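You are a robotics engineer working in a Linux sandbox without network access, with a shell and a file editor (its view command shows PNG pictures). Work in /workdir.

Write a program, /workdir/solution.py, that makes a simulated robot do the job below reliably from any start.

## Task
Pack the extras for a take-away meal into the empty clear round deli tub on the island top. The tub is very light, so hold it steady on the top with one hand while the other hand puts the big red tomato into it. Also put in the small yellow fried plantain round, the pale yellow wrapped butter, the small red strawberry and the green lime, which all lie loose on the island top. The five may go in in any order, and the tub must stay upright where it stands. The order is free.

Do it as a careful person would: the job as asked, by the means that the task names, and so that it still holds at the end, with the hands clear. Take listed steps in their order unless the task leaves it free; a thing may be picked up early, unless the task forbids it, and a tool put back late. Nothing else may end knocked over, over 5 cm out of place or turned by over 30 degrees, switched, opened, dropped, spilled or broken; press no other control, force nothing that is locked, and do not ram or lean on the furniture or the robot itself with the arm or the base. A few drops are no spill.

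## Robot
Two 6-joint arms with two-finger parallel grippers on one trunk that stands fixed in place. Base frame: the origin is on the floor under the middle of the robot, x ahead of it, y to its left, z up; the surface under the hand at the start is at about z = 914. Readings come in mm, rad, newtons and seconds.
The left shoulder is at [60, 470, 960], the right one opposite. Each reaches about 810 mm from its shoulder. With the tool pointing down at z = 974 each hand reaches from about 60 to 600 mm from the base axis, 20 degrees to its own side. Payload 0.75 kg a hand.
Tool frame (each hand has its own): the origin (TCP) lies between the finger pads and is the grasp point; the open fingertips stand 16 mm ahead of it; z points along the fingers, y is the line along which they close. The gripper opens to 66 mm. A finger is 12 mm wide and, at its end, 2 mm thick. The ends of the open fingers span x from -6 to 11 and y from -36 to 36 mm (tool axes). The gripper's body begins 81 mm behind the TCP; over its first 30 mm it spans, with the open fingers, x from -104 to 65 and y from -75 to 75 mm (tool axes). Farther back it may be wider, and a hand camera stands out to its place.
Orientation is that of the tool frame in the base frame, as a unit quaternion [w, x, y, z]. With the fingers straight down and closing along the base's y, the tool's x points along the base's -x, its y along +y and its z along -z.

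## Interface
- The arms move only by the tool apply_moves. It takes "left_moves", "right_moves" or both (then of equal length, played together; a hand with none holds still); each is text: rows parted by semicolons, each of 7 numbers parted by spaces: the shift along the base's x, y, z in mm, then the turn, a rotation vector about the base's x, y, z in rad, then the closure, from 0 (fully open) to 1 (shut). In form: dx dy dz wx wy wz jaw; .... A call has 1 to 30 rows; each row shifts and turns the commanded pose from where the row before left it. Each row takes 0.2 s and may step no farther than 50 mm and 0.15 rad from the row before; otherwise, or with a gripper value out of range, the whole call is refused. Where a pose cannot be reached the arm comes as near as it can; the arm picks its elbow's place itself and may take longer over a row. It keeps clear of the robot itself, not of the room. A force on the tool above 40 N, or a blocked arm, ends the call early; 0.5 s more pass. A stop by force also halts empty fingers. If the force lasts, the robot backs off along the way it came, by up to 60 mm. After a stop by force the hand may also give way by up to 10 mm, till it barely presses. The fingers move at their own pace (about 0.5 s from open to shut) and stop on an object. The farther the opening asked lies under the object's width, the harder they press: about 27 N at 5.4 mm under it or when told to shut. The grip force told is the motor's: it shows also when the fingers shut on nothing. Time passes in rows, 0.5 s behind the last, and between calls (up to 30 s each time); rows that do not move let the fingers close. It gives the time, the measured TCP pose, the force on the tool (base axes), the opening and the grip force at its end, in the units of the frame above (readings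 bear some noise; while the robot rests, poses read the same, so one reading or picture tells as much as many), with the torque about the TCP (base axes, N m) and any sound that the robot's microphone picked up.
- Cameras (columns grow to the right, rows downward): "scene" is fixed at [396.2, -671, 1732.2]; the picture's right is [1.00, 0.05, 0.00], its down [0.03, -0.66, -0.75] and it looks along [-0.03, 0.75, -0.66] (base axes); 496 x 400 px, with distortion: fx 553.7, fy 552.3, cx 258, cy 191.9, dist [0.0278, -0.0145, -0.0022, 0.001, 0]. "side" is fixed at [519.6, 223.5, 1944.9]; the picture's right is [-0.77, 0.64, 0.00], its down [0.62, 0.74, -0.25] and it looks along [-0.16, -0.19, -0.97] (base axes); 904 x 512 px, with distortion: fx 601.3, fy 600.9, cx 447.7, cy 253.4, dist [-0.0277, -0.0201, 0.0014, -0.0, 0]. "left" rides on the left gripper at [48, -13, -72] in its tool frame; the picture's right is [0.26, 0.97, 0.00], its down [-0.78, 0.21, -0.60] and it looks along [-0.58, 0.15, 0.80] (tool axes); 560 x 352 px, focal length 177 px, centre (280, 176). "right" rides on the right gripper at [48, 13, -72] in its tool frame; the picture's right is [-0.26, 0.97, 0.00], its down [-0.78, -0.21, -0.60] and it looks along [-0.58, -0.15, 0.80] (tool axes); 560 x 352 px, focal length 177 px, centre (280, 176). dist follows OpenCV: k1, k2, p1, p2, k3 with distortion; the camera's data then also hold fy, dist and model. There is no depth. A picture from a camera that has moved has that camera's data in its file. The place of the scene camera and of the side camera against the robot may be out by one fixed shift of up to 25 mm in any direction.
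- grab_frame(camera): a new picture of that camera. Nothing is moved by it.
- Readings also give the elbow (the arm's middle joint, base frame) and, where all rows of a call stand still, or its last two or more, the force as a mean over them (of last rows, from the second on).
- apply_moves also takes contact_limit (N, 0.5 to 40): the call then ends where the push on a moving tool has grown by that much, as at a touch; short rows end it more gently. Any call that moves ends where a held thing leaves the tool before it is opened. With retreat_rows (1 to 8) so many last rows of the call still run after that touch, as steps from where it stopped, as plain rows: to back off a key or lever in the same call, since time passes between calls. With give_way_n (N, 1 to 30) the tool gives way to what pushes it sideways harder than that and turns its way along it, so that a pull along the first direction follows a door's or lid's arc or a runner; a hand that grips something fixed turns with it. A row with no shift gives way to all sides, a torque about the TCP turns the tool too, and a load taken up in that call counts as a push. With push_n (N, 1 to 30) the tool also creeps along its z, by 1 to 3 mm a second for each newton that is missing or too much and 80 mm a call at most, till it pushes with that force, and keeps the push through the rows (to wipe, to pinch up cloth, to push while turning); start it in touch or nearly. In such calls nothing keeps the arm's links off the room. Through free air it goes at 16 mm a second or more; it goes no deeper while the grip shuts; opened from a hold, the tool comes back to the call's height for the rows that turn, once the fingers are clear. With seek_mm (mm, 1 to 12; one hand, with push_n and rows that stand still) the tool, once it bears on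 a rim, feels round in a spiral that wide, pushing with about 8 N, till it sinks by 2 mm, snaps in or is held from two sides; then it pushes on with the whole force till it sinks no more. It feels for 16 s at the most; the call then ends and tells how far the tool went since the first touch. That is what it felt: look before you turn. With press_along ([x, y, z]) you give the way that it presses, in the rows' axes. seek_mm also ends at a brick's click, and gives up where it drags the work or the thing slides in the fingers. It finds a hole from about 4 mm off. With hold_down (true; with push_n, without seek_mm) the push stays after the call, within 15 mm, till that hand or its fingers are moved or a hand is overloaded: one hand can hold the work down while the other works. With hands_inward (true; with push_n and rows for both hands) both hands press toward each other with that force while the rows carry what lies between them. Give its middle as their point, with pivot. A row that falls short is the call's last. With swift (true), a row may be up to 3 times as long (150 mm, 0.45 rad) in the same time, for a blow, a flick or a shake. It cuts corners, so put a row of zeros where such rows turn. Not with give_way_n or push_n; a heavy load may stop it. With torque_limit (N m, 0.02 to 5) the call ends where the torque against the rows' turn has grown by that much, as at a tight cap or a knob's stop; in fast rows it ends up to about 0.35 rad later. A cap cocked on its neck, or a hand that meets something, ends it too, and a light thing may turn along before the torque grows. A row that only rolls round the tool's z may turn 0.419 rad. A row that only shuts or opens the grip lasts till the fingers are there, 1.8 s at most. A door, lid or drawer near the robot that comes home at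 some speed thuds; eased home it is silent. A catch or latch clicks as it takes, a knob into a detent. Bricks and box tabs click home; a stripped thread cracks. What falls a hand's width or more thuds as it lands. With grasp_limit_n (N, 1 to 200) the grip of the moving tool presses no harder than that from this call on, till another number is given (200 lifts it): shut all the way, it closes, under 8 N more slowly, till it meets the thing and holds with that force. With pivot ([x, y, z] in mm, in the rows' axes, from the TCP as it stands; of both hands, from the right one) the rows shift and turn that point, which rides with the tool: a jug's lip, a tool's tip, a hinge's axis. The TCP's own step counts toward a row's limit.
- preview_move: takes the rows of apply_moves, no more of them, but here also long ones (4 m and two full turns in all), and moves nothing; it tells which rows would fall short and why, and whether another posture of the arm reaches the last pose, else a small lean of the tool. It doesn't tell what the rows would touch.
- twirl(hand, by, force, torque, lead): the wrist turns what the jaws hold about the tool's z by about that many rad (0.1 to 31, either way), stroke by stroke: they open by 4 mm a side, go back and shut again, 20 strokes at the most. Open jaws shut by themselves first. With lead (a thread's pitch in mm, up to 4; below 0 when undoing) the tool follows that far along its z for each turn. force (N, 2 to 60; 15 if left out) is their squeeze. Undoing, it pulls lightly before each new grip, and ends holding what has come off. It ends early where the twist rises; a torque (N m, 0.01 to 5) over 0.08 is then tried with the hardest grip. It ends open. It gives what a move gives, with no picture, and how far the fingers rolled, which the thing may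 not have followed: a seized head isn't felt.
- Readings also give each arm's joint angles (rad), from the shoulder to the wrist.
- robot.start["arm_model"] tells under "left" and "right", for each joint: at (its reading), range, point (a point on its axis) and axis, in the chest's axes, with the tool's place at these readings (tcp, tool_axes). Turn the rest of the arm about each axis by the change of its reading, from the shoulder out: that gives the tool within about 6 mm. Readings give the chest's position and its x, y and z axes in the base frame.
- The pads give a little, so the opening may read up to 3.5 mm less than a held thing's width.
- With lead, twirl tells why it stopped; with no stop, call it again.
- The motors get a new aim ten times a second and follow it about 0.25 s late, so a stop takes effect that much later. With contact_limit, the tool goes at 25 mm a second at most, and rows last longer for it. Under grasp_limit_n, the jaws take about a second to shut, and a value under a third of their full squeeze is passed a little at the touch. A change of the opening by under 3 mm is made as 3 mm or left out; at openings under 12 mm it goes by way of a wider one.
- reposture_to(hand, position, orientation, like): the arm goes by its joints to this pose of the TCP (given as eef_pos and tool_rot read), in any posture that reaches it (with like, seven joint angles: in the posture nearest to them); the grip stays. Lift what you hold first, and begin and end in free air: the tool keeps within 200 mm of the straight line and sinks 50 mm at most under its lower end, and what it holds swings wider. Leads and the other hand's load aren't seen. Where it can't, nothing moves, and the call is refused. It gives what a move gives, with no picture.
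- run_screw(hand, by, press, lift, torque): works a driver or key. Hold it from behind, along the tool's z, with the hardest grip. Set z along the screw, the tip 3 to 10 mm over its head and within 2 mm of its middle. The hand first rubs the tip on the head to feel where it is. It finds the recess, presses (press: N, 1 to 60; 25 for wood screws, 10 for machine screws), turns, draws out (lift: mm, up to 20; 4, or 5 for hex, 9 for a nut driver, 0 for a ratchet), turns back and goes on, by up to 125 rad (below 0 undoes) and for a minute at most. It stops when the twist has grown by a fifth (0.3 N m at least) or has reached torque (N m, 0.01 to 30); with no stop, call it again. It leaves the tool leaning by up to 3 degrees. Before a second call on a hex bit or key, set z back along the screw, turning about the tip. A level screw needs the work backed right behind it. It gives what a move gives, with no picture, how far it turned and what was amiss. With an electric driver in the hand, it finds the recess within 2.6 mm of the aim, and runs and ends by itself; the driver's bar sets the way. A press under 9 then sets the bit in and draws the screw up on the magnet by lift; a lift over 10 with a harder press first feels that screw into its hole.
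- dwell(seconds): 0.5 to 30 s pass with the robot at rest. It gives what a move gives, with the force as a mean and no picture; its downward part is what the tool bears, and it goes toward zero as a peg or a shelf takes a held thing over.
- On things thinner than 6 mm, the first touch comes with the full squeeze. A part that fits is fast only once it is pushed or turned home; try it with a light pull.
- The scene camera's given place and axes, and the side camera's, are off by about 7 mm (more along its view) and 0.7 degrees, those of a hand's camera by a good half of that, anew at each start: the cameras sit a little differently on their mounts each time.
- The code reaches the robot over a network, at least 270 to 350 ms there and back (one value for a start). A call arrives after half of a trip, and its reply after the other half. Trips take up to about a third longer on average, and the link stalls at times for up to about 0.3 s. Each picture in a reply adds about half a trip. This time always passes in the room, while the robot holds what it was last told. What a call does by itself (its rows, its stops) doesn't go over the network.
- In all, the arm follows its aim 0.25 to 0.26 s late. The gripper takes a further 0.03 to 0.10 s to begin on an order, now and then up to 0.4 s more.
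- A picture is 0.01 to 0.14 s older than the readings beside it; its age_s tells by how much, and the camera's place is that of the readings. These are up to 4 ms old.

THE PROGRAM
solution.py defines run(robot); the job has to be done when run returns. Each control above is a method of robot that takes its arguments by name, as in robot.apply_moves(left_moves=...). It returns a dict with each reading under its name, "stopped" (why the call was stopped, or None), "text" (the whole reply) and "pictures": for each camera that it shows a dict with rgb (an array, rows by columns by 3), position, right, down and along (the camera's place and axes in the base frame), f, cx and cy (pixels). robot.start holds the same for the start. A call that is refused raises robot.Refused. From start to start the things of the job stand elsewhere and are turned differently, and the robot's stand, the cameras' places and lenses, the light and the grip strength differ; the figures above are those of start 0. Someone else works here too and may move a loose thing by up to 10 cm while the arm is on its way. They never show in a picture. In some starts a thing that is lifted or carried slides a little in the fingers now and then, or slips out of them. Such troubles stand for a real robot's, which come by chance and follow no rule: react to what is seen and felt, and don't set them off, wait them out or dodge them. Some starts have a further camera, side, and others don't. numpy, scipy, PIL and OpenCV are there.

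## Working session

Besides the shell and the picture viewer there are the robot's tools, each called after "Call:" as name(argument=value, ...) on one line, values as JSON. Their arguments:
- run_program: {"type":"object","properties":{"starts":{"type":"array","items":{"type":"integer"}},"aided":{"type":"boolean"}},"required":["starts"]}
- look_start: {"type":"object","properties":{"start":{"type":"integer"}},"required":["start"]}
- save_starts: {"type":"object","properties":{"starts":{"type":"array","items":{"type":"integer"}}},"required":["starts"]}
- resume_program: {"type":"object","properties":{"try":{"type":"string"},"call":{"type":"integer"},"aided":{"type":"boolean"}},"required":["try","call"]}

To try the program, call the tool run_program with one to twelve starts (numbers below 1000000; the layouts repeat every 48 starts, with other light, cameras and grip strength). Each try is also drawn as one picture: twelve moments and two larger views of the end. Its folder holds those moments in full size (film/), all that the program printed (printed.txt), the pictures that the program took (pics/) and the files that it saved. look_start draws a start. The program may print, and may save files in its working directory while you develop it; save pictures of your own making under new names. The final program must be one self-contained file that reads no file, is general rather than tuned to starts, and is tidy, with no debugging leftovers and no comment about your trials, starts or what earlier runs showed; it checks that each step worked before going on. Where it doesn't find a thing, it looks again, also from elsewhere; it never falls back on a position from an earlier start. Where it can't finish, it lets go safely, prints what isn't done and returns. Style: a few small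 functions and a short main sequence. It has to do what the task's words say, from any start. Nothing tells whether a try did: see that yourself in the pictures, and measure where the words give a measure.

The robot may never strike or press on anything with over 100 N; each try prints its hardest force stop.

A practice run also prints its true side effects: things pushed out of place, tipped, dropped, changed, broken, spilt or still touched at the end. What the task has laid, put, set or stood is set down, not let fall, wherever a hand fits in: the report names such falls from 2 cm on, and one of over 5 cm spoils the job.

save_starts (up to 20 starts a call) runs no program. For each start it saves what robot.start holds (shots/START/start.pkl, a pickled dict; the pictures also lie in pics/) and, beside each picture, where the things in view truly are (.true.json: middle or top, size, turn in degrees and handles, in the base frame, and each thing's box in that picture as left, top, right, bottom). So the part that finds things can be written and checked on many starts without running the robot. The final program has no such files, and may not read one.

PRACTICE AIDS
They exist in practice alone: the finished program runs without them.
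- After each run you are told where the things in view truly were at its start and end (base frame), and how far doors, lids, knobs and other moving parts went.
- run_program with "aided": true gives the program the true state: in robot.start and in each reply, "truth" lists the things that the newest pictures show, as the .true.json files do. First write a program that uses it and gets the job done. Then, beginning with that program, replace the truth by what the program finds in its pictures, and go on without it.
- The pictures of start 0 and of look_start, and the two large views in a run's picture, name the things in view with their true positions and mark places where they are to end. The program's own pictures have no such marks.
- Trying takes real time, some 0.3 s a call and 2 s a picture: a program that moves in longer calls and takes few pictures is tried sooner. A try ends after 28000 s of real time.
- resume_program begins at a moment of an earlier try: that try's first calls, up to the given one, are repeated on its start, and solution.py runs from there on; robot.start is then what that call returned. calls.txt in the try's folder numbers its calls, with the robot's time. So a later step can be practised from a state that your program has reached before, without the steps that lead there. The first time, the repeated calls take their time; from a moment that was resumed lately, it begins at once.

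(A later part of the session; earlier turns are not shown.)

```bash
cd /workdir/dev; cat plan.py
```

```text
# ---------------------------------------------------------------- planning

BODY = np.array([[[-30, -75, -98], [30, 75, -68]], [[-30, -30, -240], [30, 30, -98]],
                 [[-104, -30, -131], [-30, 30, -90]], [[30, -35, -88], [65, 35, -62]]])   # boxes in tool axes
FINGER = np.array([[[-9, 0, 1], [11, 9, 16]], [[-16, 0, -18], [16, 17, 1]], [[-27, 0, -68], [28, 25, -18]]])
TIPS = np.array([[x, y, 16] for x in (-4, 7) for y in (-35, 35)])


def edges(box):
    lines = [np.linspace(low, high, 2 + (high - low) // 8) for low, high in box.T]
    points = np.stack(np.meshgrid(*lines), -1).reshape(-1, 3)
    return points[((points == box[0]) | (points == box[1])).sum(1) > 1]


def hand_points(width):
    """Points along the edges of the hand at this opening, in tool axes."""
    back = np.arange(0, 85, 4)
    fingers = [np.c_[x, side * (width / 2 + y), 16 - back] for side in (-1, 1) for y in (0 * back, 2 + 0.45 * back)
               for x in (np.maximum(-4 - 0.35 * back, -27), 0 * back, np.minimum(7 + 0.34 * back, 28))]
    return np.vstack(fingers + [edges(box) for box in BODY])


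def skin(food, frame):
    """Points all over a food that lies at this frame."""
    up = np.linspace(-1, 1, 160)
    around, girth = 2.4 * np.arange(160), np.sqrt(1 - up ** 2)
    heights = np.clip(up + food.flat * (up - 0.65), -1, 1.2)
    return placed(frame, np.c_[girth * np.cos(around), girth * np.sin(around), heights] * food.half)


def relief(tub, foods):
    """For each map cell, the height of what stands there."""
    x, y = np.ogrid[MAP_X:MAP_X + MAP_ROWS, MAP_Y:MAP_Y + MAP_COLS]
    radii = [FOOT_RADIUS - WALL, RIM_RADIUS - WALL, RIM_RADIUS + 2, RIM_RADIUS + 2.1]
    heights = np.interp(np.hypot(x - tub[0], y - tub[1]), radii, [FLOOR, RIM, RIM, TOP])
    for food in foods:
        form = food.frame[:3, :3] / food.half ** 2 @ food.frame[:3, :3].T
        dx, dy = x - food.frame[0, 3], y - food.frame[1, 3]
        slant = form[2, 0] * dx + form[2, 1] * dy
        bulge = slant ** 2 - form[2, 2] * (form[0, 0] * dx ** 2 + 2 * form[0, 1] * dx * dy + form[1, 1] * dy ** 2 - 1)
        heights = np.maximum(heights, (bulge > 0) * (food.frame[2, 3] + (np.sqrt(np.abs(bulge)) - slant) / form[2, 2]))
    return np.float32(heights)


def widened(heights, margin):
    """The relief with everything grown sideways by the margin."""
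    return cv2.dilate(heights, cv2.getStructuringElement(cv2.MORPH_ELLIPSE, (2 * margin + 1, 2 * margin + 1)))


def sunk(frames, points, heights):
    """For each pose, how deep the points that ride with it lie under the relief."""
    x, y, z = np.moveaxis(placed(frames, points), -1, 0)
    cells = np.int32(x - MAP_X + 0.5).clip(0, MAP_ROWS - 1), np.int32(y - MAP_Y + 0.5).clip(0, MAP_COLS - 1)
    return (heights[cells] - z).max(-1)


def crowding(frames, points, holds, width):
    """How deep the points at these poses, or on their way down to them, reach into the room of the holding hand."""
    finger = FINGER + [0, width / 2, 0] + [[-3], [3]]
    boxes = np.vstack([BODY + [[-14], [14]], finger, finger[:, ::-1] * [1, -1, 1]])
    stages = [placed(np.float32(np.linalg.inv(holds) @ raised(frames, height)), np.float32(points[start::3]))
              for start, height in enumerate((0, 25, 60))]
    seen = np.concatenate(stages, axis=1).T.copy()
    return sum(np.minimum(seen - low, high - seen).min(0).max(0).clip(0)
               for low, high in np.float32(boxes)[..., None, None])


def awkwardness(arm, frames, rise):
    """The cost of poses from which the hand has to rise so far."""
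    yaw = np.abs(yaw_of(frames))
    return (5 * (arm.strain(frames) + arm.strain(raised(frames, rise))) + 200 * np.maximum(yaw - 2.7, 0)
            + 0.7 * yaw + 12 * (1 + frames[:, 2, 2]))


def near(frame, low, high):
    """Bounds narrowed to about the lean and yaw of a pose, if one is given."""
    if frame is None:
        return low, high
    angles = tool_angles(frame[:3, :3])
    return np.r_[angles - [0.1, 0.1, 0.3], low[3:]], np.r_[angles + [0.1, 0.1, 0.3], high[3:]]


def plan_grasp(arm, food, heights, like=None):
    """A pose with the food just behind the fingertips, and its cost. An oblong food is taken aslant, to be upended."""
    points, heights = hand_points(66), widened(heights, 7)
    belly = raised(food.frame, -food.oblong * 0.2 * food.half[2] * abs(food.frame[2, 2]))[:3, 3]

    def frames(values):
        axes = tool_axes(values)
        tool = pose(belly - axes @ food.in_hand, axes)
        return raised(tool, np.maximum(TOP + 5 - placed(tool, TIPS)[..., 2].min(-1), 0))

    def cost(values):
        tool = frames(values)
        width = 2 * np.linalg.norm(tool[:, :3, 1] @ food.frame[:3, :3] * food.half, axis=1)
        slant = np.minimum(np.abs(tool[:, :3, 2] @ food.frame[:3, 1]), 0.72)
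        return (awkwardness(arm, tool, 25) + 5 * np.maximum(sunk(tool, points, heights), 0)
                + 30 * np.abs(tool[:, 2, 1]) + food.oblong * (2 * (width - 2 * food.half[0]) - 20 * slant))

    values, least = search(cost, *near(like, [-0.3, -1, -2.7], [1, 1, 2.7]))
    return frames(values), least


class Lowering:
    """Rates the ways of lowering a held food into the tub: it is to come to lie low, and by the wall."""

    LOW, HIGH = [-0.6, -1, -2.7, -1, -1], [1, 1, 2.7, 1, 1]   # leans, yaw and the place in the tub

    def __init__(self, arm, food, grip, tub, heights):
        self.arm, self.food, self.grip, self.tub = arm, food, grip, tub
        self.load, self.hand = skin(food, grip), hand_points(2 * np.linalg.norm(grip[1, :3] * food.half) + 5)
        self.heights, self.wide = heights, widened(heights, 2)

    def frames(self, values):
        """Poses as low as they go, and the gaps that are then left under the food."""
        axes = tool_axes(values[:, :3])
        place = values[:, 3:5] / np.maximum(np.hypot(*values.T[3:5]), 1)[:, None] * self.food.radius
        tool = pose(np.c_[self.tub + place, np.zeros(len(values))] - axes @ self.grip[:3, 3], axes)
        resting = sunk(tool, self.load, self.heights)
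        height = np.maximum(resting + 2, sunk(tool, self.hand, self.wide) + 1)
        return raised(tool, height), height - resting

    def cost(self, values, hold=None):
        tool, gap = self.frames(values)
        lies, out = tool @ self.grip, np.hypot(*values.T[3:5])
        cost = lies[:, 2, 3] - FLOOR - self.food.snug * gap + 2 * np.maximum(gap - 35, 0)
        cost += 2 * np.maximum(lies[:, 2, 3] - RIM - self.food.half[0], 0)   # from higher up it could roll off
        cost += 22 * np.abs(out - 0.95) + awkwardness(self.arm, tool, 25)
        if self.food.oblong:
            facing = np.abs((lies[:, :2, 0] * values[:, 3:5]).sum(1)) / (out + 1e-6)
            cost += 30 * np.linalg.norm(lies[:, :2, 1], axis=1) + 50 * (1 - facing)
        if hold:
            cost += 5 * crowding(tool, np.vstack([self.hand, self.load]), *hold)
        return cost

    def best(self, hold=None, like=None):
        """The pose at which to let go, the gap under the food, and the cost."""
        values, least = search(lambda values: self.cost(values, hold), *near(like, self.LOW, self.HIGH))
        tool, gap = self.frames(values[None])
        return tool[0], gap[0], least


def pinches(tub, values):
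    """Poses that pinch the tub's wall, by bearing, lean along the wall, and side of the camera."""
    bearing, lean, flip = values.T
    outward = np.c_[np.cos(bearing), np.sin(bearing), 0 * bearing]
    along, up = np.cross(UP, outward), 0.996 * UP + 0.09 * outward
    ahead = np.sin(lean)[:, None] * along - np.cos(lean)[:, None] * up
    closing = np.cross(along, up) * np.where(flip > 0, -1, 1)[:, None] * np.where(lean > 0, -1, 1)[:, None]
    depth, lead = 3 + 7 * np.cos(lean) ** 2, 15.5 * np.sin(lean)
    tip = np.r_[tub, RIM] + (RIM_RADIUS - 1.5) * outward - depth[:, None] * up + lead[:, None] * along
    return pose(tip - 16 * ahead, np.stack([np.cross(closing, ahead), closing, ahead], -1))


def presses(tub, values):
    """Poses that lay the open fingers on the rim, by bearing and lean."""
    bearing, lean = values.T
    axes = tool_axes(np.c_[lean * np.cos(bearing), lean * np.sin(bearing), bearing])
    touch = np.r_[tub, RIM] - 41 * np.c_[np.cos(bearing), np.sin(bearing), 0 * bearing]
    return pose(touch - axes @ [10, 0, 5], axes)


def plan_hold(holder, lowering):
    """A hold on the tub that leaves the other hand room: its pose and opening, and the cost of both hands."""
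    body, heights, plans = np.vstack([edges(box) for box in BODY]), widened(lowering.heights, 6), []
    for poses, width, low, high, extra in ((pinches, 4, [-np.pi, -1.1, -1], [np.pi, 1.1, 0.5], 0),
                                           (presses, 66, [-1.6, 1.15], [1.6, 1.35], 25)):
        def cost(values):
            holds = poses(lowering.tub, values[:, 5:])
            return (lowering.cost(values, (holds, width)) + 5 * np.maximum(sunk(holds, body, heights) + 4, 0)
                    + 5 * holder.strain(holds) + 200 * np.maximum(np.abs(yaw_of(holds)) - 2.7, 0))

        values, least = search(cost, lowering.LOW + low, lowering.HIGH + high)
        plans.append(((poses(lowering.tub, values[None, 5:])[0], width), least + extra))
    return min(plans, key=lambda plan: plan[1])


def plan_press(arm, point, heights):
    """A pose with the nearly shut fingertips at a point, clear of all that is around it."""
    points, heights = hand_points(12), widened(heights, 3)

    def frames(values):
        axes = tool_axes(values)
        return pose(point - 16 * axes[..., 2], axes)

    return frames(search(lambda values: awkwardness(arm, frames(values), 45)
                         + 2 * np.maximum(sunk(frames(values), points, heights), 0), [-0.3, -1, -2], [1, 1, 2])[0])


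def plan_look(arm, point):
    """A pose from which the hand's camera looks down on a point as steeply as the arm allows."""
    sight = np.array([-50, 0, 170])

    def frames(values):
        axes = tool_axes(values)
        return pose(point - axes @ (arm.mount[:3, 3] + sight), axes)

    return frames(search(lambda values: awkwardness(arm, frames(values), 20) + 0.15 * (tool_axes(values) @ sight)[:, 2],
                         [-0.3, -1, -2], [1, 1, 2])[0])


def plan_handover(arm, partner, heights, bare):
    """A pose that sets the held food down as it lay before, on free top where the other hand reaches it."""
    axes = arm.load.frame[:3, :3] @ arm.grip[:3, :3].T
    room = cv2.distanceTransform(np.uint8((bare > 0) & (heights <= TOP)), cv2.DIST_L2, 5)
    points, load, heights = hand_points(66), skin(arm.load, arm.grip), np.maximum(widened(heights, 10), TOP)

    def frames(values):
        tool = pose(np.c_[values[:, :2], 0 * values[:, 0]], turn(values[:, 2:] * UP) @ axes)
        return raised(tool, TOP + 2 - placed(tool, load)[..., 2].min(1))

    def cost(values):
        tool = frames(values)
        return (awkwardness(arm, tool, 25) + 5 * np.maximum(sunk(tool, points, heights), 0)
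                + 0.5 * np.maximum(70 - room[tuple(np.int32(values[:, :2] - [MAP_X, MAP_Y]).T)], 0)
                + 0.15 * np.maximum(np.linalg.norm(values[:, :2] - partner.shoulder[:2], axis=1) - 560, 0))

    return frames(search(cost, [280, -250, -1.5], [600, 250, 1.5])[0][None])[0]
```

```bash
cd /workdir/dev; cat job.py
```

```text
# ---------------------------------------------------------------- the job

class Job:
    """What is known of the top, and the steps of packing."""

    def __init__(self, robot):
        self.robot = robot
        self.arms = [Arm(robot, "left"), Arm(robot, "right")]
        self.foods = menu()
        self.tub = self.top = self.scene_pose = None
        self.holder = None   # the arm that is at the tub to steady it

    def other(self, arm):
        return self.arms[arm is self.arms[0]]

    def heights(self, without=None):
        """The relief of the tub and of the foods that are not in a hand."""
        loads = [without] + [arm.load for arm in self.arms]
        return relief(self.tub, [food for food in self.foods if food.frame is not None and food not in loads])

    # looking

    def scene(self):
        view = View(self.robot.grab_frame(camera="scene")["pictures"]["scene"])
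        view.pose = view.pose if self.scene_pose is None else self.scene_pose
        return view

    def look(self, arm):
        """Take a picture with a hand's camera, and learn from it where the hand is."""
        view = arm.snap()
        guess = view.pose
        for pitch in (0.0, 0.06, -0.06):   # a camera that looks along the top is placed only from a close guess
            view.pose = guess @ pose(np.zeros(3), turn([pitch, 0, 0]))
            if self.top.place(view, 50):
                arm.trust(view)
                break
            view.pose = guess
        return view

    def tour(self, top, shift):
        """Pictures from above the top by both hands, each with its matches and its place as read."""
        shots = []
        for arm in self.arms:
            for x, y, z, lean in TOUR:
                axes = tool_axes([lean, -0.1 * arm.outward, -0.2 * arm.outward])
                arm.move(pose([x + shift, (y - shift) * arm.outward, z], axes))
                view = arm.snap()
                matches = top.place(view)
                if matches:
                    arm.trust(view)
                    shots.append((view, matches, (arm.read @ arm.mount)[:3, 3]))
            self.park(arm)
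        if len(shots) < 2:
            raise Setback("the cameras do not show the island top")
        return zip(*shots)

    def survey(self, shift):
        """Map the top, from places shifted by so many mm, and find the tub and the foods."""
        scene, rough, first = self.scene(), TopMap(), self.top is None
        rough.add(scene)
        views, matches, places = self.tour(rough, shift)
        adjust(scene, views, matches, places)
        self.scene_pose, self.top, views = scene.pose, TopMap(), [scene, *views]
        for view in views:
            self.top.add(view)
        self.top.bare = rough.bare
        for arm in self.arms:
            arm.error[:3, 3] = 0
        self.find_tub(views, 130)
        for food in self.foods:
            if (not food.packed or food.strayed(views, self.tub)) and food.find(views, self.tub) and first:
                food.note_lookalikes(views, self.tub)

    def find_tub(self, views, far=25):
        """Find the tub no farther than this from where it was; gives how far it has moved."""
        evidence = sum(tub_evidence(view, self.top) for view in views)
        if self.tub is None:
            evidence *= cv2.blur(np.float32(self.top.bare), (121, 121))
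        else:
            x, y = np.ogrid[MAP_X:MAP_X + MAP_ROWS, MAP_Y:MAP_Y + MAP_COLS]
            away = np.hypot(x - self.tub[0], y - self.tub[1])
            if evidence[away < 115].max() > evidence[away < far].max() + 2.5:
                raise Setback("the tub is not where it was")
            evidence = evidence - np.interp(away, [0, 4, 12, far, far + 5], [0, 1, 3, 3, 50]) * np.sqrt(len(views))
        found = np.unravel_index(evidence.argmax(), evidence.shape) + np.array([MAP_X, MAP_Y], float)
        shift, self.tub = found - (found if self.tub is None else self.tub), found
        for food in self.foods:
            if food.packed:
                food.frame[:2, 3] += shift
        return np.linalg.norm(shift)

    def follow(self, food, views):
        """Find a loose food again; gives how far it has moved."""
        before = food.frame
        if not food.find(views, self.tub) or food.packed:
            raise Setback(f"the {food.name} is not where it was")
        return apart(food.frame, before)

    # moving

    def clear(self, arm, frames):
        """The height of the TCP from which the open hand and its load clear all things at these poses."""
        points = np.vstack([hand_points(66)] + ([skin(arm.load, arm.grip) + [0, 0, 15]] if arm.load else []))
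        return (frames[..., 2, 3] + sunk(frames, points, np.maximum(widened(self.heights(), 15), TALLEST))).max() + 12

    def travel(self, arm, target):
        """Go clear of all things to this pose, or to above it."""
        level = self.clear(arm, np.array([arm.pose, *arm.path(target, 15)]))
        arm.rise(level - arm.pose[2, 3])
        arm.move(raised(target, max(level - target[2, 3], 0)))

    def park(self, arm):
        place = pose([290, 420 * arm.outward, 1130], tool_axes([0.3, 0, 0]))
        if np.linalg.norm(arm.pose[:3, 3] - place[:3, 3]) > 25:
            arm.rise(1080 - arm.pose[2, 3])
            arm.move(place, 45)

    def let_go(self, arm, gap=6):
        """Open a little, rise and open fully. Fingers that jam against the tub's wall first go higher."""
        width = min(arm.width + gap, 66)
        for _ in range(3):
            arm.open_to(width)
            if arm.width > width - 1.5:
                break
            arm.open_to(0)
            arm.rise(8, pace=4, fine=True)
        in_empty_tub = over_tub(arm.pose, self.tub) and not any(food.packed for food in self.foods)
        if in_empty_tub or arm.width < width - 0.4:
            arm.open_to(arm.width - 3)   # fingers that touch the wall from within would lift the light tub
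        if arm.load:
            arm.load.frame, arm.load = arm.pose @ arm.grip, None
        arm.rise(25, pace=10, fine=True)
        arm.rise(self.clear(arm, arm.pose) - arm.pose[2, 3])
        arm.open_to(66)

    # steps

    def pick(self, arm, food):
        """Come above a loose food, look where it lies now, grip it and lift it."""
        self.park(self.other(arm))
        for _ in range(4):
            grasp, cost = plan_grasp(arm, food, self.heights(food))
            if cost > HOPELESS:
                raise Setback(f"the {food.name} is out of reach")
            self.travel(arm, raised(grasp, 60))
            if self.follow(food, [self.look(arm), self.scene()]) < 12:
                break
        else:
            raise Setback(f"the {food.name} does not lie still")
        grasp, _ = plan_grasp(arm, food, self.heights(food), grasp)
        arm.hover(grasp, max(food.half[2] + 15 - food.in_hand[2], 25))
        if food.agreement(food.frame, [arm.snap()]) < 0.45:
            raise Setback(f"the {food.name} is not between the fingers")
        if arm.lower(grasp) > 2 + 4 * food.tries:
            raise Setback(f"the fingers do not get round the {food.name}")
        arm.force = food.force
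        arm.open_to(0)
        if food.oblong:
            self.feel_for_belly(arm, food, grasp)
        arm.load, arm.grip = food, np.linalg.inv(arm.pose) @ food.frame
        arm.grip[1, 3] = 0
        self.check_grip(arm)
        arm.rise(25, pace=12, fine=True)
        self.check_grip(arm)

    @staticmethod
    def feel_for_belly(arm, food, grasp):
        """A food that tapers is safely held only at its thickest: grip anew along it while the grip is too narrow."""
        ahead, step = food.frame[:3, 1] * np.sign(food.frame[:3, 1] @ grasp[:3, 2]), -9
        for _ in range(2):
            before = arm.width
            if 0.6 < before / (2 * food.half[0]) < 0.92:
                grasp = pose(grasp[:3, 3] + step * ahead, grasp[:3, :3])
                arm.open_to(62)
                arm.lower(grasp)
                arm.open_to(0)
                step = -6 if arm.width > before else 17

    @staticmethod
    def holds(arm):
        return arm.load is not None and 0.6 < arm.width / (2 * arm.load.half[0]) < 1.35

    def check_grip(self, arm):
        if not self.holds(arm):
            raise Setback(f"the {arm.load.name} is not in the hand")

    def set_down(self, arm):
        """Set the held food down on free top between the arms."""
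        place = plan_handover(arm, self.other(arm), self.heights(), self.top.bare)
        self.travel(arm, place)
        self.look(arm)
        self.check_grip(arm)
        arm.hover(place)
        arm.lower(place)
        self.let_go(arm)

    def lowering(self, arm, food):
        """The ways of lowering a food with this hand, as it is held or as it would be."""
        grip = arm.grip if arm.load else pose(food.in_hand, tool_axes([0.8 * food.oblong, 0, np.pi / 2]))
        return Lowering(arm, food, grip, self.tub, self.heights(food))

    def hold_tub(self, holder, arm):
        """Take hold of the tub, out of the other hand's way; gives the hold, or None if it is out of reach."""
        aside = np.r_[self.tub + [-80, 230 * arm.outward], 1000]
        self.travel(arm, pose(aside, tool_axes([0.15, -0.15 * arm.outward, 0])))
        self.check_grip(arm)
        for _ in range(3):
            before, (hold, width), cost = self.tub, *plan_hold(holder, self.lowering(arm, arm.load))
            if cost > HOPELESS + 150:
                print("Not done: the other hand does not reach the tub to steady it.")
                return None
            self.holder = holder
            holder.open_to(max(width, 30))
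            self.travel(holder, raised(hold, 45))
            if self.find_tub([self.look(holder), self.scene()]) < 10:
                break
        hold[:2, 3] += self.tub - before
        holder.hover(hold)
        if width < 66:
            holder.lower(hold)
            holder.force = 5
            holder.open_to(0)
        else:
            holder.lower(raised(hold, 5))
            holder.send([np.zeros(6)] * 10, push_n=2, press_along=[0, 0, -1], hold_down=True)
        if abs(holder.pose[2, 3] - hold[2, 3]) > 14 or width < 66 and not 1.5 < holder.width < 12:
            raise Setback("the fingers missed the tub")
        return holder.pose, width

    def release_tub(self):
        if self.holder:
            self.park(self.other(self.holder))
            self.let_go(self.holder, 18)
            self.holder = None

    def put_in(self, arm, hold=None):
        """Lower the held food into the tub, clear of the hand that holds the tub if one does, and let go."""
        food = arm.load
        for _ in range(3):
            release, _, _ = self.lowering(arm, food).best(hold)
            self.travel(arm, release)
            view = self.look(arm)
            if hold or self.find_tub([view, self.scene()]) < 10:
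                break
        self.check_grip(arm)
        release, gap, _ = self.lowering(arm, food).best(hold, release)
        arm.hover(release)
        arm.lower(release)
        self.check_grip(arm)
        self.let_go(arm)
        food.frame, food.packed = raised(food.frame, -gap), True

    def check_packed(self, arm, food):
        """Look into the tub: the food has to be there, and what lies on top may have shifted."""
        self.travel(arm, plan_look(arm, np.r_[self.tub, RIM]))
        views = [self.look(arm), self.scene()]
        self.find_tub(views)
        for upper in self.foods:
            if upper is not food and upper.packed and upper.frame[2, 3] > RIM - 22:
                upper.find(views, self.tub)
        if not (food.find(views, self.tub) and food.packed):
            raise Setback(f"the {food.name} is not seen in the tub")

    def tuck_in(self, arm, food):
        """Press a food that is wedged above the rim gently down, so that its neighbours make room."""
        depth = food.frame[2, 3] - RIM + 12
        press = plan_press(arm, food.frame[:3, 3] + (food.half.mean() - depth) * UP, self.heights(food))
        self.travel(arm, press)
        self.look(arm)
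        arm.open_to(12)
        arm.hover(press, depth + 15)
        arm.lower(press, 8)
        self.let_go(arm, 0)
        self.check_packed(arm, food)

    def pack(self, food):
        """Put one food in, with the hand that gets it lowest; the other hand brings it over if need be."""
        food.tries += 1
        if food.frame is None:
            raise Setback(f"the {food.name} is not in sight")
        costs = {arm: plan_grasp(arm, food, self.heights(food))[1] for arm in self.arms}
        reaches = {arm: costs[arm] < min(costs.values()) + 8 for arm in self.arms}
        arm = min(self.arms, key=lambda arm: self.lowering(arm, food).best()[2] + 8 * (not reaches[arm]))
        partner = self.other(arm)
        if not reaches[arm]:
            self.pick(partner, food)
            self.set_down(partner)
        self.pick(arm, food)
        hold = self.hold_tub(partner, arm) if food.name == "tomato" else None
        self.put_in(arm, hold)
        self.release_tub()
        self.check_packed(partner if hold else arm, food)
        if food.frame[2, 3] > RIM - 2 and not food.oblong:
            self.tuck_in(arm, food)

    def free_hands(self):
        """Let go of the tub, set down what is held, and bring both hands clear."""
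        for arm in self.arms:
            if self.holds(arm):
                arm.rise(self.clear(arm, arm.pose) - arm.pose[2, 3])
            elif arm is not self.holder and (arm.jaw or arm.pose[2, 3] < 1080):
                self.let_go(arm, 6 if arm.width > 12 else 20)
        self.release_tub()
        for arm in sorted(self.arms, key=self.holds):
            if arm.load:
                self.set_down(arm)
            self.park(arm)

    def waiting(self):
        """The foods that are still to be packed; one that gives trouble waits for the others."""
        foods = [food for food in self.foods if not food.packed and food.tries < 6]
        return sorted(foods, key=lambda food: food.tries // 3)


def attempt(step, *arguments):
    """Whether the step worked."""
    try:
        step(*arguments)
        return True
    except Setback as setback:
        print("Setback:", setback)
        return False


def run(robot):
    job = Job(robot)
    for shift in [0, 20, -20, 40] * 4:
        if attempt(job.survey, shift):
            if not job.waiting():
                break
            all(attempt(job.pack, food) for food in job.waiting())
        any(attempt(job.free_hands) for _ in range(3))
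    for food in job.foods:
        if not food.packed:
            print(f"Not done: the {food.name} is not in the tub.")
```

```bash
cd /workdir/dev; ls ../runs | tail -20; cat e7.py; cat orders.py | head -60; cat ../head.txt | head -20
```

```text
038_start324
038_start333
038_start336
038_start356
039_start17746
039_start193689
039_start216196
039_start268244
039_start286549
039_start414799
039_start438542
039_start45297
039_start709550
039_start859299
039_start933275
039_start969116
040_start193689
040_start216196
040_start310
040_start414799
# releases in the tub: asked - reached; end states
import pickle,sys,glob,re,numpy as np
np.set_printoptions(precision=0,suppress=True,linewidth=220)
J={}; E=[]
for run in sorted(sum([glob.glob('/workdir/runs/'+a+'*') for a in sys.argv[1:]],[]),key=lambda r:(r.split('_')[0],int(r.split('start')[1]))):
    start,C=pickle.load(open(run+'/calls.pkl','rb'))
    L=open(run+'/log.txt').read().split('\n')
    food=None
    for k,l in enumerate(L):
        if '== pack' in l: food=l.split()[-1]
        if '-- put_in' in l:
            for m in L[k+1:]:
                g=re.search(r'jaw \w+ ([\d.]+) -> ([\d.]+)',m)
                if g: J.setdefault(food,[]).append(round(float(g[1])-float(g[2]),1)); break
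                if '--' in m or '==' in m: break
    T=C[-1][3]; tub=np.array([*T['deli tub']['centre'][:2],914])
    out=run.split('/')[-1].replace('start','')
    zs=[]
    for f in ('strawberry','tomato','butter','lime','plantain'):
        p=np.array(T[f]['centre'])-tub; zs.append(p[2])
        out+=' | %s r%2.0f b%4.0f z%2.0f'%(f[0],np.hypot(*p[:2]),np.degrees(np.arctan2(p[1],p[0])),p[2])+(' t%3d'%T[f]['tilt'] if f[0] in 'bp' else '')
    E.append((max(zs),out,zs))
for f in J: print(f,sorted(J[f]))
for z,o,_ in sorted(E)[::-1][:22]: print(o)
Z=np.array([e[2] for e in E]); print(len(Z),'mean',Z.mean(0),'sd',Z.std(0)); print('max',np.sort(Z.max(1)))
import itertools,subprocess,sys
exec(open('pk3.py').read().split("if __name__")[0])
half=int(sys.argv[1])
for n,o in enumerate(itertools.permutations('STBLP')):
    o=''.join(o)
    if n%2!=half or o.index('S') not in (0,1,4): continue
    rng=np.random.default_rng(0)
    out=np.array([trial(o,{},rng,0.7,0) for _ in range(8)])
    print(o,'med TSBPL rB',np.median(out,0),'max pct 10/50/75/90',np.percentile(out[:,:5].max(1),[10,50,75,90]),flush=True)
```

```bash
cd /workdir/dev; python3 e7.py 036 037 038 040 2>&1 | tail -30; cat pk3.py; ls ../runs/039_start859299 ../runs/039_start859299/film
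```

```text
strawberry [-0.2, -0.1, -0.1, -0.1, -0.1, 0.0, 0.0, 0.0, 0.0, 0.0, 0.0, 0.0, 0.0, 0.0, 0.0, 0.0, 0.0, 0.0, 0.0, 0.0, 0.1, 0.1, 0.1, 0.1, 0.1, 0.2, 0.3, 0.4]
tomato [-0.3, -0.2, -0.1, 0.0, 0.0, 0.0, 0.0, 0.0, 0.0, 0.1, 0.1, 0.2, 0.2, 0.2, 0.2, 0.3, 0.3, 0.3, 0.3, 0.4, 0.4, 0.6, 0.7, 0.8, 0.8, 0.8, 2.1, 3.8]
butter [-0.3, -0.3, -0.2, -0.2, -0.1, -0.1, -0.1, -0.1, -0.1, -0.1, -0.1, -0.1, 0.0, 0.0, 0.0, 0.0, 0.0, 0.0, 0.0, 0.0, 0.0, 0.0, 0.0, 0.1, 0.1, 0.3]
lime [-0.6, -0.2, -0.2, -0.2, -0.2, -0.1, -0.1, -0.1, -0.1, -0.1, -0.1, 0.0, 0.0, 0.0, 0.0, 0.0, 0.0, 0.0, 0.0, 0.0, 0.0, 0.0, 0.0, 0.0, 0.2, 0.3, 0.5, 0.8]
plantain [-0.2, -0.2, -0.2, -0.1, -0.1, -0.1, -0.1, 0.0, 0.0, 0.0, 0.0, 0.0, 0.0, 0.0, 0.0, 0.0, 0.0, 0.0, 0.0, 0.0, 0.0, 0.0, 0.1, 0.1, 0.2, 0.2, 0.3, 0.4]
037_164 | s r27 b   8 z19 | t r13 b 153 z28 | b r24 b -62 z63 t 85 | l r27 b 117 z69 | p r42 b  25 z95 t 69
038_308 | s r24 b-118 z15 | t r14 b  39 z28 | b r19 b-174 z71 t 80 | l r27 b  24 z72 | p r34 b -30 z91 t 54
040_216196 | s r33 b -43 z19 | t r18 b-153 z29 | b r25 b -37 z69 t 83 | l r33 b 106 z90 | p r28 b 178 z66 t 30
037_212 | s r28 b -60 z17 | t r12 b 110 z28 | b r26 b-111 z74 t 87 | l r27 b  75 z72 | p r36 b  13 z89 t133
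038_277 | s r28 b -39 z17 | t r13 b 138 z29 | b r24 b-120 z72 t 88 | l r27 b  57 z76 | p r31 b 138 z87 t 62
037_214 | s r29 b-136 z17 | t r16 b  76 z29 | b r21 b-109 z64 t116 | l r34 b  37 z84 | p r34 b 135 z87 t 59
037_180 | s r30 b -76 z17 | t r13 b 108 z29 | b r21 b -61 z71 t108 | l r32 b 156 z85 | p r34 b  60 z87 t 54
038_324 | s r29 b -61 z17 | t r13 b 117 z28 | b r22 b -77 z65 t117 | l r31 b 121 z78 | p r34 b  27 z86 t 51
038_290 | s r27 b  -8 z17 | t r17 b 123 z28 | b r22 b -58 z60 t108 | l r30 b  78 z67 | p r32 b 167 z86 t 57
038_310 | s r34 b -17 z23 | t r23 b-160 z85 | b r 8 b 173 z31 t103 | l r30 b -26 z57 | p r27 b  75 z55 t 51
037_146 | s r33 b  -3 z19 | t r11 b 170 z28 | b r25 b -43 z66 t 81 | l r24 b-178 z73 | p r29 b  90 z82 t 76
038_336 | s r30 b  14 z19 | t r14 b-129 z28 | b r21 b 131 z81 t 59 | l r24 b -24 z65 | p r31 b-122 z70 t 91
038_292 | s r29 b -27 z17 | t r14 b 141 z28 | b r25 b -61 z67 t 82 | l r30 b 157 z69 | p r34 b  80 z81 t 50
037_192 | s r27 b  39 z17 | t r15 b-106 z28 | b r19 b  72 z81 t 64 | l r28 b-163 z70 | p r30 b -57 z63 t 19
037_141 | s r29 b -34 z17 | t r13 b 153 z28 | b r20 b  18 z74 t 52 | l r28 b 170 z75 | p r34 b-107 z81 t 53
038_315 | s r30 b  24 z17 | t r15 b-152 z28 | b r21 b  37 z79 t 64 | l r27 b 160 z69 | p r32 b -97 z73 t 74
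038_285 | s r27 b -59 z17 | t r13 b  94 z28 | b r24 b 178 z79 t101 | l r27 b -33 z56 | p r30 b  50 z70 t 42
037_152 | s r28 b -55 z19 | t r16 b  86 z28 | b r25 b-157 z62 t150 | l r26 b -18 z63 | p r28 b  58 z79 t 57
038_296 | s r29 b -63 z18 | t r15 b 152 z28 | b r25 b -67 z67 t 76 | l r31 b 155 z70 | p r32 b  66 z78 t 56
037_260 | s r26 b -92 z15 | t r12 b  90 z28 | b r25 b -78 z78 t115 | l r28 b 170 z67 | p r28 b  67 z63 t 27
037_189 | s r28 b -26 z17 | t r11 b 112 z28 | b r21 b   8 z77 t 50 | l r26 b-149 z69 | p r27 b 124 z74 t 75
038_333 | s r29 b -25 z17 | t r10 b 151 z28 | b r18 b  -6 z76 t 64 | l r27 b-163 z73 | p r31 b 105 z65 t 11
38 mean [16. 29. 56. 57. 59.] sd [ 2.  9. 22. 24. 28.]
max [24. 24. 24. 24. 24. 24. 24. 24. 31. 31. 70. 71. 71. 71. 72. 73. 76. 77. 78. 78. 79. 79. 79. 81. 81. 81. 81. 82. 85. 86. 86. 87. 87. 87. 89. 90. 91. 95.]
import os
os.environ['OMP_NUM_THREADS']=os.environ['OPENBLAS_NUM_THREADS']='1'
exec(open('pk2.py').read().split("def trial")[0])
def options(k,rot,names,C,R,rng,n=24):
    global HI
    HI={kk:(SH[kk]@q.T@D.T).max(0)+D@c for kk,c,q in zip(names,C,R)}
    out=[]
    for a in rng.uniform(0,1)+np.arange(n)*2*np.pi/n:
        u=np.array([np.cos(a),np.sin(a)]); r=Rt.from_rotvec([0,0,a+np.pi/2]).as_matrix()@rot
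        ext=((SH[k]@r.T)[:,:2]@u).max(); best=None
        for rr in np.array([40,42,44,46,48,50,52])-ext:
            z=rest(k,r,u*rr,names,C,R); c=max(z,LOW[k]-12)-0.5*rr+rng.normal()*.7
            if best is None or c<best[0]: best=(c,u*rr,r,z)
        out.append(best)
    return out
def trial(order,rots,rng,mu,look,noise=2.0):
    names,C,R=[],[],[]; mem={}
    for i,k in enumerate(order):
        def rot(k):
            p,q=np.radians(rots.get(k,(0,0)))   # pitch about the radial axis, roll outward about the tangential one
            return Rt.from_rotvec([q,0,0]).as_matrix()@Rt.from_rotvec([0,p,0]).as_matrix()@Rt.from_rotvec([0,0,flip]).as_matrix()
        flip=np.pi*rng.integers(2)
        opts=options(k,rot(k),names,C,R,rng)
        if look and i==3:
            opts=[(max(o[0]+.5*np.hypot(*o[1]),min(p[3] for p in options(order[4],rot(order[4]),names+[k],C+[np.r_[o[1],o[3]]],R+[o[2]],rng)))+.1*o[0],*o[1:]) for o in sorted(opts,key=lambda o:o[0])[:10]]
        best=min(opts,key=lambda o:o[0])
        xy=best[1]+rng.normal(size=2)*noise; r=Rt.from_rotvec(rng.normal(size=3)*.12).as_matrix()@best[2]
        options(k,rot(k),names,C,R,rng,1)
        xy=xy*min(1,(np.hypot(*best[1])+1)/np.hypot(*xy))
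        z=max(rest(k,r,xy,names,C,R)+3,LOW[k])
        names.append(k); C.append(np.r_[xy,z]); R.append(r); mem=dem(names,C,R,mu,mem=mem)
    z={k:(c+r@[0,0,6*(k=='B')])[2] for k,c,r in zip(names,C,R)}
    return [z[k] for k in 'TSBPL']+[np.hypot(*C[names.index('B')][:2])]
if __name__=='__main__':
    N=int(sys.argv[1])
    for spec in sys.argv[2:]:
        order,rots,look=eval(spec); rng=np.random.default_rng(0); t0=time.time()
        out=np.array([trial(order,rots,rng,0.7,look) for _ in range(N)])
        print(spec,'med TSBPL rB',np.median(out,0),'max pct 10/50/75/90',np.percentile(out[:,:5].max(1),[10,50,75,90]),'%.0fs'%(time.time()-t0),flush=True)
../runs/039_start859299:
calls.txt
film
film.png
pics
printed.txt
solution.py

../runs/039_start859299/film:
00_0s.png
01_30s.png
02_66s.png
03_108s.png
04_144s.png
05_195s.png
06_263s.png
07_320s.png
08_374s.png
09_434s.png
10_480s.png
11_520s.png
```

```bash
cd /workdir/dev; wc -l o0.txt o1.txt o2.txt oa.txt ob.txt p0.txt p1.txt n0.txt n1.txt; ls -la --time-style=full-iso o0.txt o1.txt o2.txt oa.txt ob.txt p0.txt p1.txt n0.txt n1.txt pk*.py sim*.py | awk '{print $6,$7,$9}'; cat oa.txt ob.txt | sort -t'[' -k3 | head -12; echo; cat n0.txt n1.txt | head -30; cat p0.txt p1.txt | head -20
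```

```text
    7 o0.txt
    7 o1.txt
    4 o2.txt
   24 oa.txt
   48 ob.txt
   49 p0.txt
   49 p1.txt
   49 n0.txt
   49 n1.txt
  286 total
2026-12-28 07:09:36.184846274 n0.txt
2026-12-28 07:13:02.696854984 n1.txt
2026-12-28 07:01:01.880824581 o0.txt
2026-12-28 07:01:05.724824744 o1.txt
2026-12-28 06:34:37.004757734 o2.txt
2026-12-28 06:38:37.460767876 oa.txt
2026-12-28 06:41:57.332776306 ob.txt
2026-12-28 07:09:53.828847018 p0.txt
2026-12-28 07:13:16.656855573 p1.txt
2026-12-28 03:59:40.585991213 pk.py
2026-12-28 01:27:36.507980788 pk2.py
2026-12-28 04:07:00.788384194 pk3.py
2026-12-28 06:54:39.319775798 pk4.py
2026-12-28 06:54:39.323467630 pk5.py
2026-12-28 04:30:28.132516401 sim.py
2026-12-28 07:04:44.142345860 sim2.py
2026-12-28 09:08:05.589146137 sim3.py
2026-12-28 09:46:24.847656490 sim4.py
SLPTB med TSBPL rB [ 60.  18. 100.  28.  25.  27.] max pct 10/50/75/90 [ 90. 100. 101. 102.]
PSLTB med TSBPL rB [58. 18. 96. 19. 26. 29.] max pct 10/50/75/90 [ 91.  96.  98. 100.]
PLTBS med TSBPL rB [58. 20. 96. 19. 25. 27.] max pct 10/50/75/90 [ 93.  96.  98. 100.]
SPLTB med TSBPL rB [58. 18. 97. 19. 32. 27.] max pct 10/50/75/90 [ 93.  97. 101. 103.]
LSPTB med TSBPL rB [59. 18. 98. 27. 25. 29.] max pct 10/50/75/90 [ 95.  98. 102. 105.]
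SPTLB med TSBPL rB [ 47.  18. 101.  19.  72.  30.] max pct 10/50/75/90 [ 97. 101. 103. 104.]
PSTLB med TSBPL rB [ 47.  18. 103.  19.  70.  29.] max pct 10/50/75/90 [ 97. 103. 105. 107.]
SLTPB med TSBPL rB [ 54.  18. 101.  57.  25.  30.] max pct 10/50/75/90 [ 98. 101. 102. 104.]
LTPBS med TSBPL rB [ 53.  47. 101.  57.  25.  29.] max pct 10/50/75/90 [ 99. 101. 104. 105.]
LSTPB med TSBPL rB [ 54.  18. 102.  59.  25.  31.] max pct 10/50/75/90 [100. 102. 103. 105.]
PTLBS med TSBPL rB [ 45.  17. 103.  19.  70.  28.] max pct 10/50/75/90 [100. 103. 103. 104.]
BPTLS med TSBPL rB [75. 59. 36. 37. 75. 15.] max pct 10/50/75/90 [73. 82. 82. 83.]

 0 [556, 793] l  gcost -5 glean 23 | lean 59 yaw 132 pitch 82 face 15 opp  44 r24 z 88 strain 0 > r25 z74 || [74. 74. 79.]
 1 [675, 577] r  gcost-11 glean 46 | lean 44 yaw-122 pitch 90 face 14 opp  59 r25 z 94 strain 0 > r30 z76 || [73. 67. 66.]
 2 [553, 664] l  gcost-10 glean 46 | lean 44 yaw 117 pitch 89 face 14 opp   8 r26 z 94 strain 0 > r26 z72 || [72. 73. 62.]
 3 [563, 750] l* gcost -9 glean 41 | lean 50 yaw  76 pitch 89 face 11 opp  39 r25 z 92 strain 0 > r25 z76 || [70. 88. 92.]
 4 [571, 657] r  gcost-10 glean 45 | lean 44 yaw-109 pitch 89 face 12 opp   1 r23 z 92 strain 0 > r26 z81 || [78. 70. 64.]
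 5 [579, 700] r  gcost-10 glean 46 | lean 53 yaw-115 pitch 80 face 16 opp  36 r27 z 92 strain 0 > r28 z74 || [70. 72. 78.]
 6 [654, 658] l* gcost-11 glean 46 | lean 45 yaw 124 pitch 89 face 17 opp  15 r23 z 94 strain 0 > r27 z74 || [74. 79. 81.]
 7 [689, 639] r  gcost-10 glean 45 | lean 45 yaw-122 pitch 90 face 12 opp  76 r24 z 94 strain 0 > r26 z78 || [71. 77. 71.]
 8 [629, 683] r  gcost-10 glean 46 | lean 48 yaw-121 pitch 84 face 16 opp  10 r25 z 92 strain 0 > r26 z73 || [71. 71. 75.]
 9 [592, 721] r  gcost-11 glean 46 | lean 58 yaw-121 pitch 75 face 16 opp  38 r20 z 91 strain 0 > r27 z83 || [82. 69. 71.]
10 [547, 722] l  gcost -4 glean 58 | lean 35 yaw  97 pitch 90 face 15 opp  12 r24 z 88 strain 0 > r23 z69 || [67. 81. 71.]
11 [660, 619] r  gcost-10 glean 46 | lean 43 yaw-114 pitch 89 face 17 opp   0 r29 z 94 strain 0 > r23 z72 || [68. 76. 69.]
12 [562, 722] l  gcost-11 glean 46 | lean 45 yaw 100 pitch 87 face 16 opp  23 r25 z 92 strain 0 > r26 z75 || [76. 73. 64.]
13 [675, 614] r  gcost-10 glean 46 | lean 44 yaw -99 pitch 89 face 13 opp  63 r28 z 93 strain 0 > r26 z81 || [81. 69. 74.]
14 [578, 697] r  gcost-10 glean 45 | lean 50 yaw-106 pitch 85 face 16 opp  15 r20 z 92 strain 0 > r25 z79 || [78. 83. 83.]
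15 [534, 717] l  gcost -9 glean 51 | lean 39 yaw  73 pitch 90 face 16 opp   7 r27 z 94 strain 0 > r24 z73 || [74. 72. 62.]
16 [585, 690] l  gcost -9 glean 52 | lean 39 yaw  88 pitch 90 face 16 opp  30 r24 z 92 strain 0 > r27 z69 || [67. 75. 71.]
17 [491, 775] l  gcost-11 glean 46 | lean 44 yaw 119 pitch 89 face 13 opp  25 r23 z 95 strain 0 > r32 z86 || [82. 84. 79.]
18 [553, 704] r  gcost-11 glean 46 | lean 52 yaw-117 pitch 82 face 17 opp  67 r21 z 91 strain 0 > r27 z78 || [77. 69. 66.]
19 [524, 712] l  gcost-10 glean 46 | lean 44 yaw 104 pitch 90 face 11 opp  11 r22 z 94 strain 0 > r24 z68 || [65. 72. 63.]
20 [682, 725] r  gcost-10 glean 46 | lean 59 yaw-129 pitch 75 face 15 opp  13 r24 z 91 strain 0 > r23 z60 || [53. 78. 73.]
21 [489, 772] l  gcost-10 glean 43 | lean 47 yaw  77 pitch 89 face 16 opp  25 r24 z 92 strain 0 > r26 z78 || [79. 74. 67.]
22 [485, 716] l  gcost-10 glean 46 | lean 43 yaw 124 pitch 90 face 15 opp  17 r27 z 94 strain 0 > r23 z72 || [75. 70. 65.]
23 [640, 629] r  gcost -9 glean 39 | lean 51 yaw-115 pitch 90 face 14 opp  73 r25 z 93 strain 0 > r26 z79 || [78. 73. 71.]
24 [637, 607] r  gcost-10 glean 46 | lean 44 yaw-109 pitch 90 face  9 opp  81 r24 z 94 strain 0 > r33 z81 || [79. 57. 72.]
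25 [572, 714] l  gcost -7 glean 60 | lean 31 yaw 124 pitch 90 face  7 opp  93 r24 z 92 strain 0 > r30 z82 || [80. 64. 66.]
26 [644, 621] r  gcost-11 glean 46 | lean 43 yaw-116 pitch 90 face 15 opp  55 r25 z 94 strain 0 > r18 z72 || [77. 74. 92.]
27 [565, 902] l* gcost-11 glean 46 | lean 45 yaw 112 pitch 88 face 15 opp   8 r27 z 93 strain 0 > r21 z71 || [68. 70. 64.]
28 [621, 711] l  gcost -9 glean 52 | lean 38 yaw 123 pitch 90 face 14 opp  91 r28 z 94 strain 0 > r25 z79 || [77. 66. 65.]
29 [638, 681] r  gcost-10 glean 46 | lean 44 yaw-112 pitch 89 face 12 opp  31 r27 z 93 strain 0 > r26 z84 || [86. 83. 81.]
47 [589, 648] r  gcost  1 glean  1 | lean 31 yaw -39 pitch  2 face 31 opp 114 r25 z 99 strain 0 > r27 z74 || [79. 59. 64.]
46 [580, 689] r  gcost  0 glean  3 | lean 50 yaw  55 pitch 47 face 17 opp  27 r24 z 89 strain 0 > r19 z70 || [73. 77. 89.]
45 [576, 731] l  gcost  3 glean 41 | lean 46 yaw 110 pitch 84 face 19 opp  31 r22 z 90 strain 0 > r23 z65 || [65. 74. 72.]
44 [559, 719] r  gcost  1 glean  5 | lean 60 yaw-114 pitch 60 face 24 opp  40 r25 z 93 strain 0 > r24 z75 || [74. 86. 66.]
43 [560, 720] l  gcost  1 glean 11 | lean 29 yaw  74 pitch  9 face 29 opp  64 r23 z 98 strain 0 > r24 z72 || [77. 66. 73.]
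42 [510, 728] l  gcost  0 glean  8 | lean 29 yaw -50 pitch  4 face 28 opp   3 r23 z 98 strain 0 > r26 z71 || [76. 74. 75.]
41 [536, 749] l  gcost  5 glean 51 | lean 41 yaw 100 pitch 76 face 24 opp   9 r22 z 86 strain 0 > r23 z69 || [68. 75. 66.]
40 [627, 605] l  gcost  2 glean 29 | lean 34 yaw  24 pitch 11 face 28 opp   7 r25 z100 strain 0 > r24 z68 || [73. 73. 65.]
39 [560, 664] r  gcost  1 glean  5 | lean 36 yaw -35 pitch  2 face 36 opp  18 r25 z 99 strain 0 > r22 z68 || [73. 79. 74.]
38 [592, 561] r  gcost  1 glean  1 | lean 29 yaw  83 pitch  0 face 29 opp  91 r23 z 98 strain 0 > r25 z73 || [75. 63. 76.]
37 [586, 685] l  gcost  5 glean 34 | lean 40 yaw   4 pitch 70 face 24 opp  17 r25 z 92 strain 0 > r21 z72 || [68. 90. 78.]
36 [606, 743] l* gcost  2 glean 32 | lean 34 yaw -62 pitch 12 face 31 opp  33 r23 z 99 strain 0 > r23 z67 || [72. 72. 76.]
35 [665, 576] r  gcost  1 glean  0 | lean 30 yaw  12 pitch  1 face 30 opp  88 r31 z 99 strain 0 > r28 z76 || [81. 64. 70.]
34 [664, 673] r  gcost  0 glean  2 | lean 52 yaw  65 pitch 53 face 21 opp  24 r24 z 88 strain 0 > r22 z67 || [66. 87. 73.]
33 [651, 682] l  gcost  5 glean 50 | lean 40 yaw 107 pitch 78 face 23 opp  25 r21 z 85 strain 0 > r23 z66 || [61. 72. 72.]
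32 [640, 678] r  gcost  1 glean  1 | lean 39 yaw -45 pitch  0 face 39 opp  58 r25 z100 strain 0 > r25 z73 || [77. 68. 78.]
31 [580, 738] r  gcost  0 glean  1 | lean 67 yaw  32 pitch 68 face 19 opp  34 r25 z 88 strain 0 > r29 z81 || [83. 72. 77.]
30 [618, 643] l  gcost  2 glean 31 | lean 32 yaw  48 pitch 16 face 30 opp  22 r26 z 99 strain 0 > r25 z66 || [71. 72. 73.]
29 [638, 681] l  gcost  5 glean 50 | lean 52 yaw  89 pitch 74 face 20 opp  23 r27 z 91 strain 0 > r28 z86 || [82. 79. 94.]
28 [621, 711] l  gcost  5 glean 52 | lean 41 yaw -53 pitch 16 face 26 opp  65 r25 z100 strain 0 > r25 z74 || [79. 68. 78.]
```

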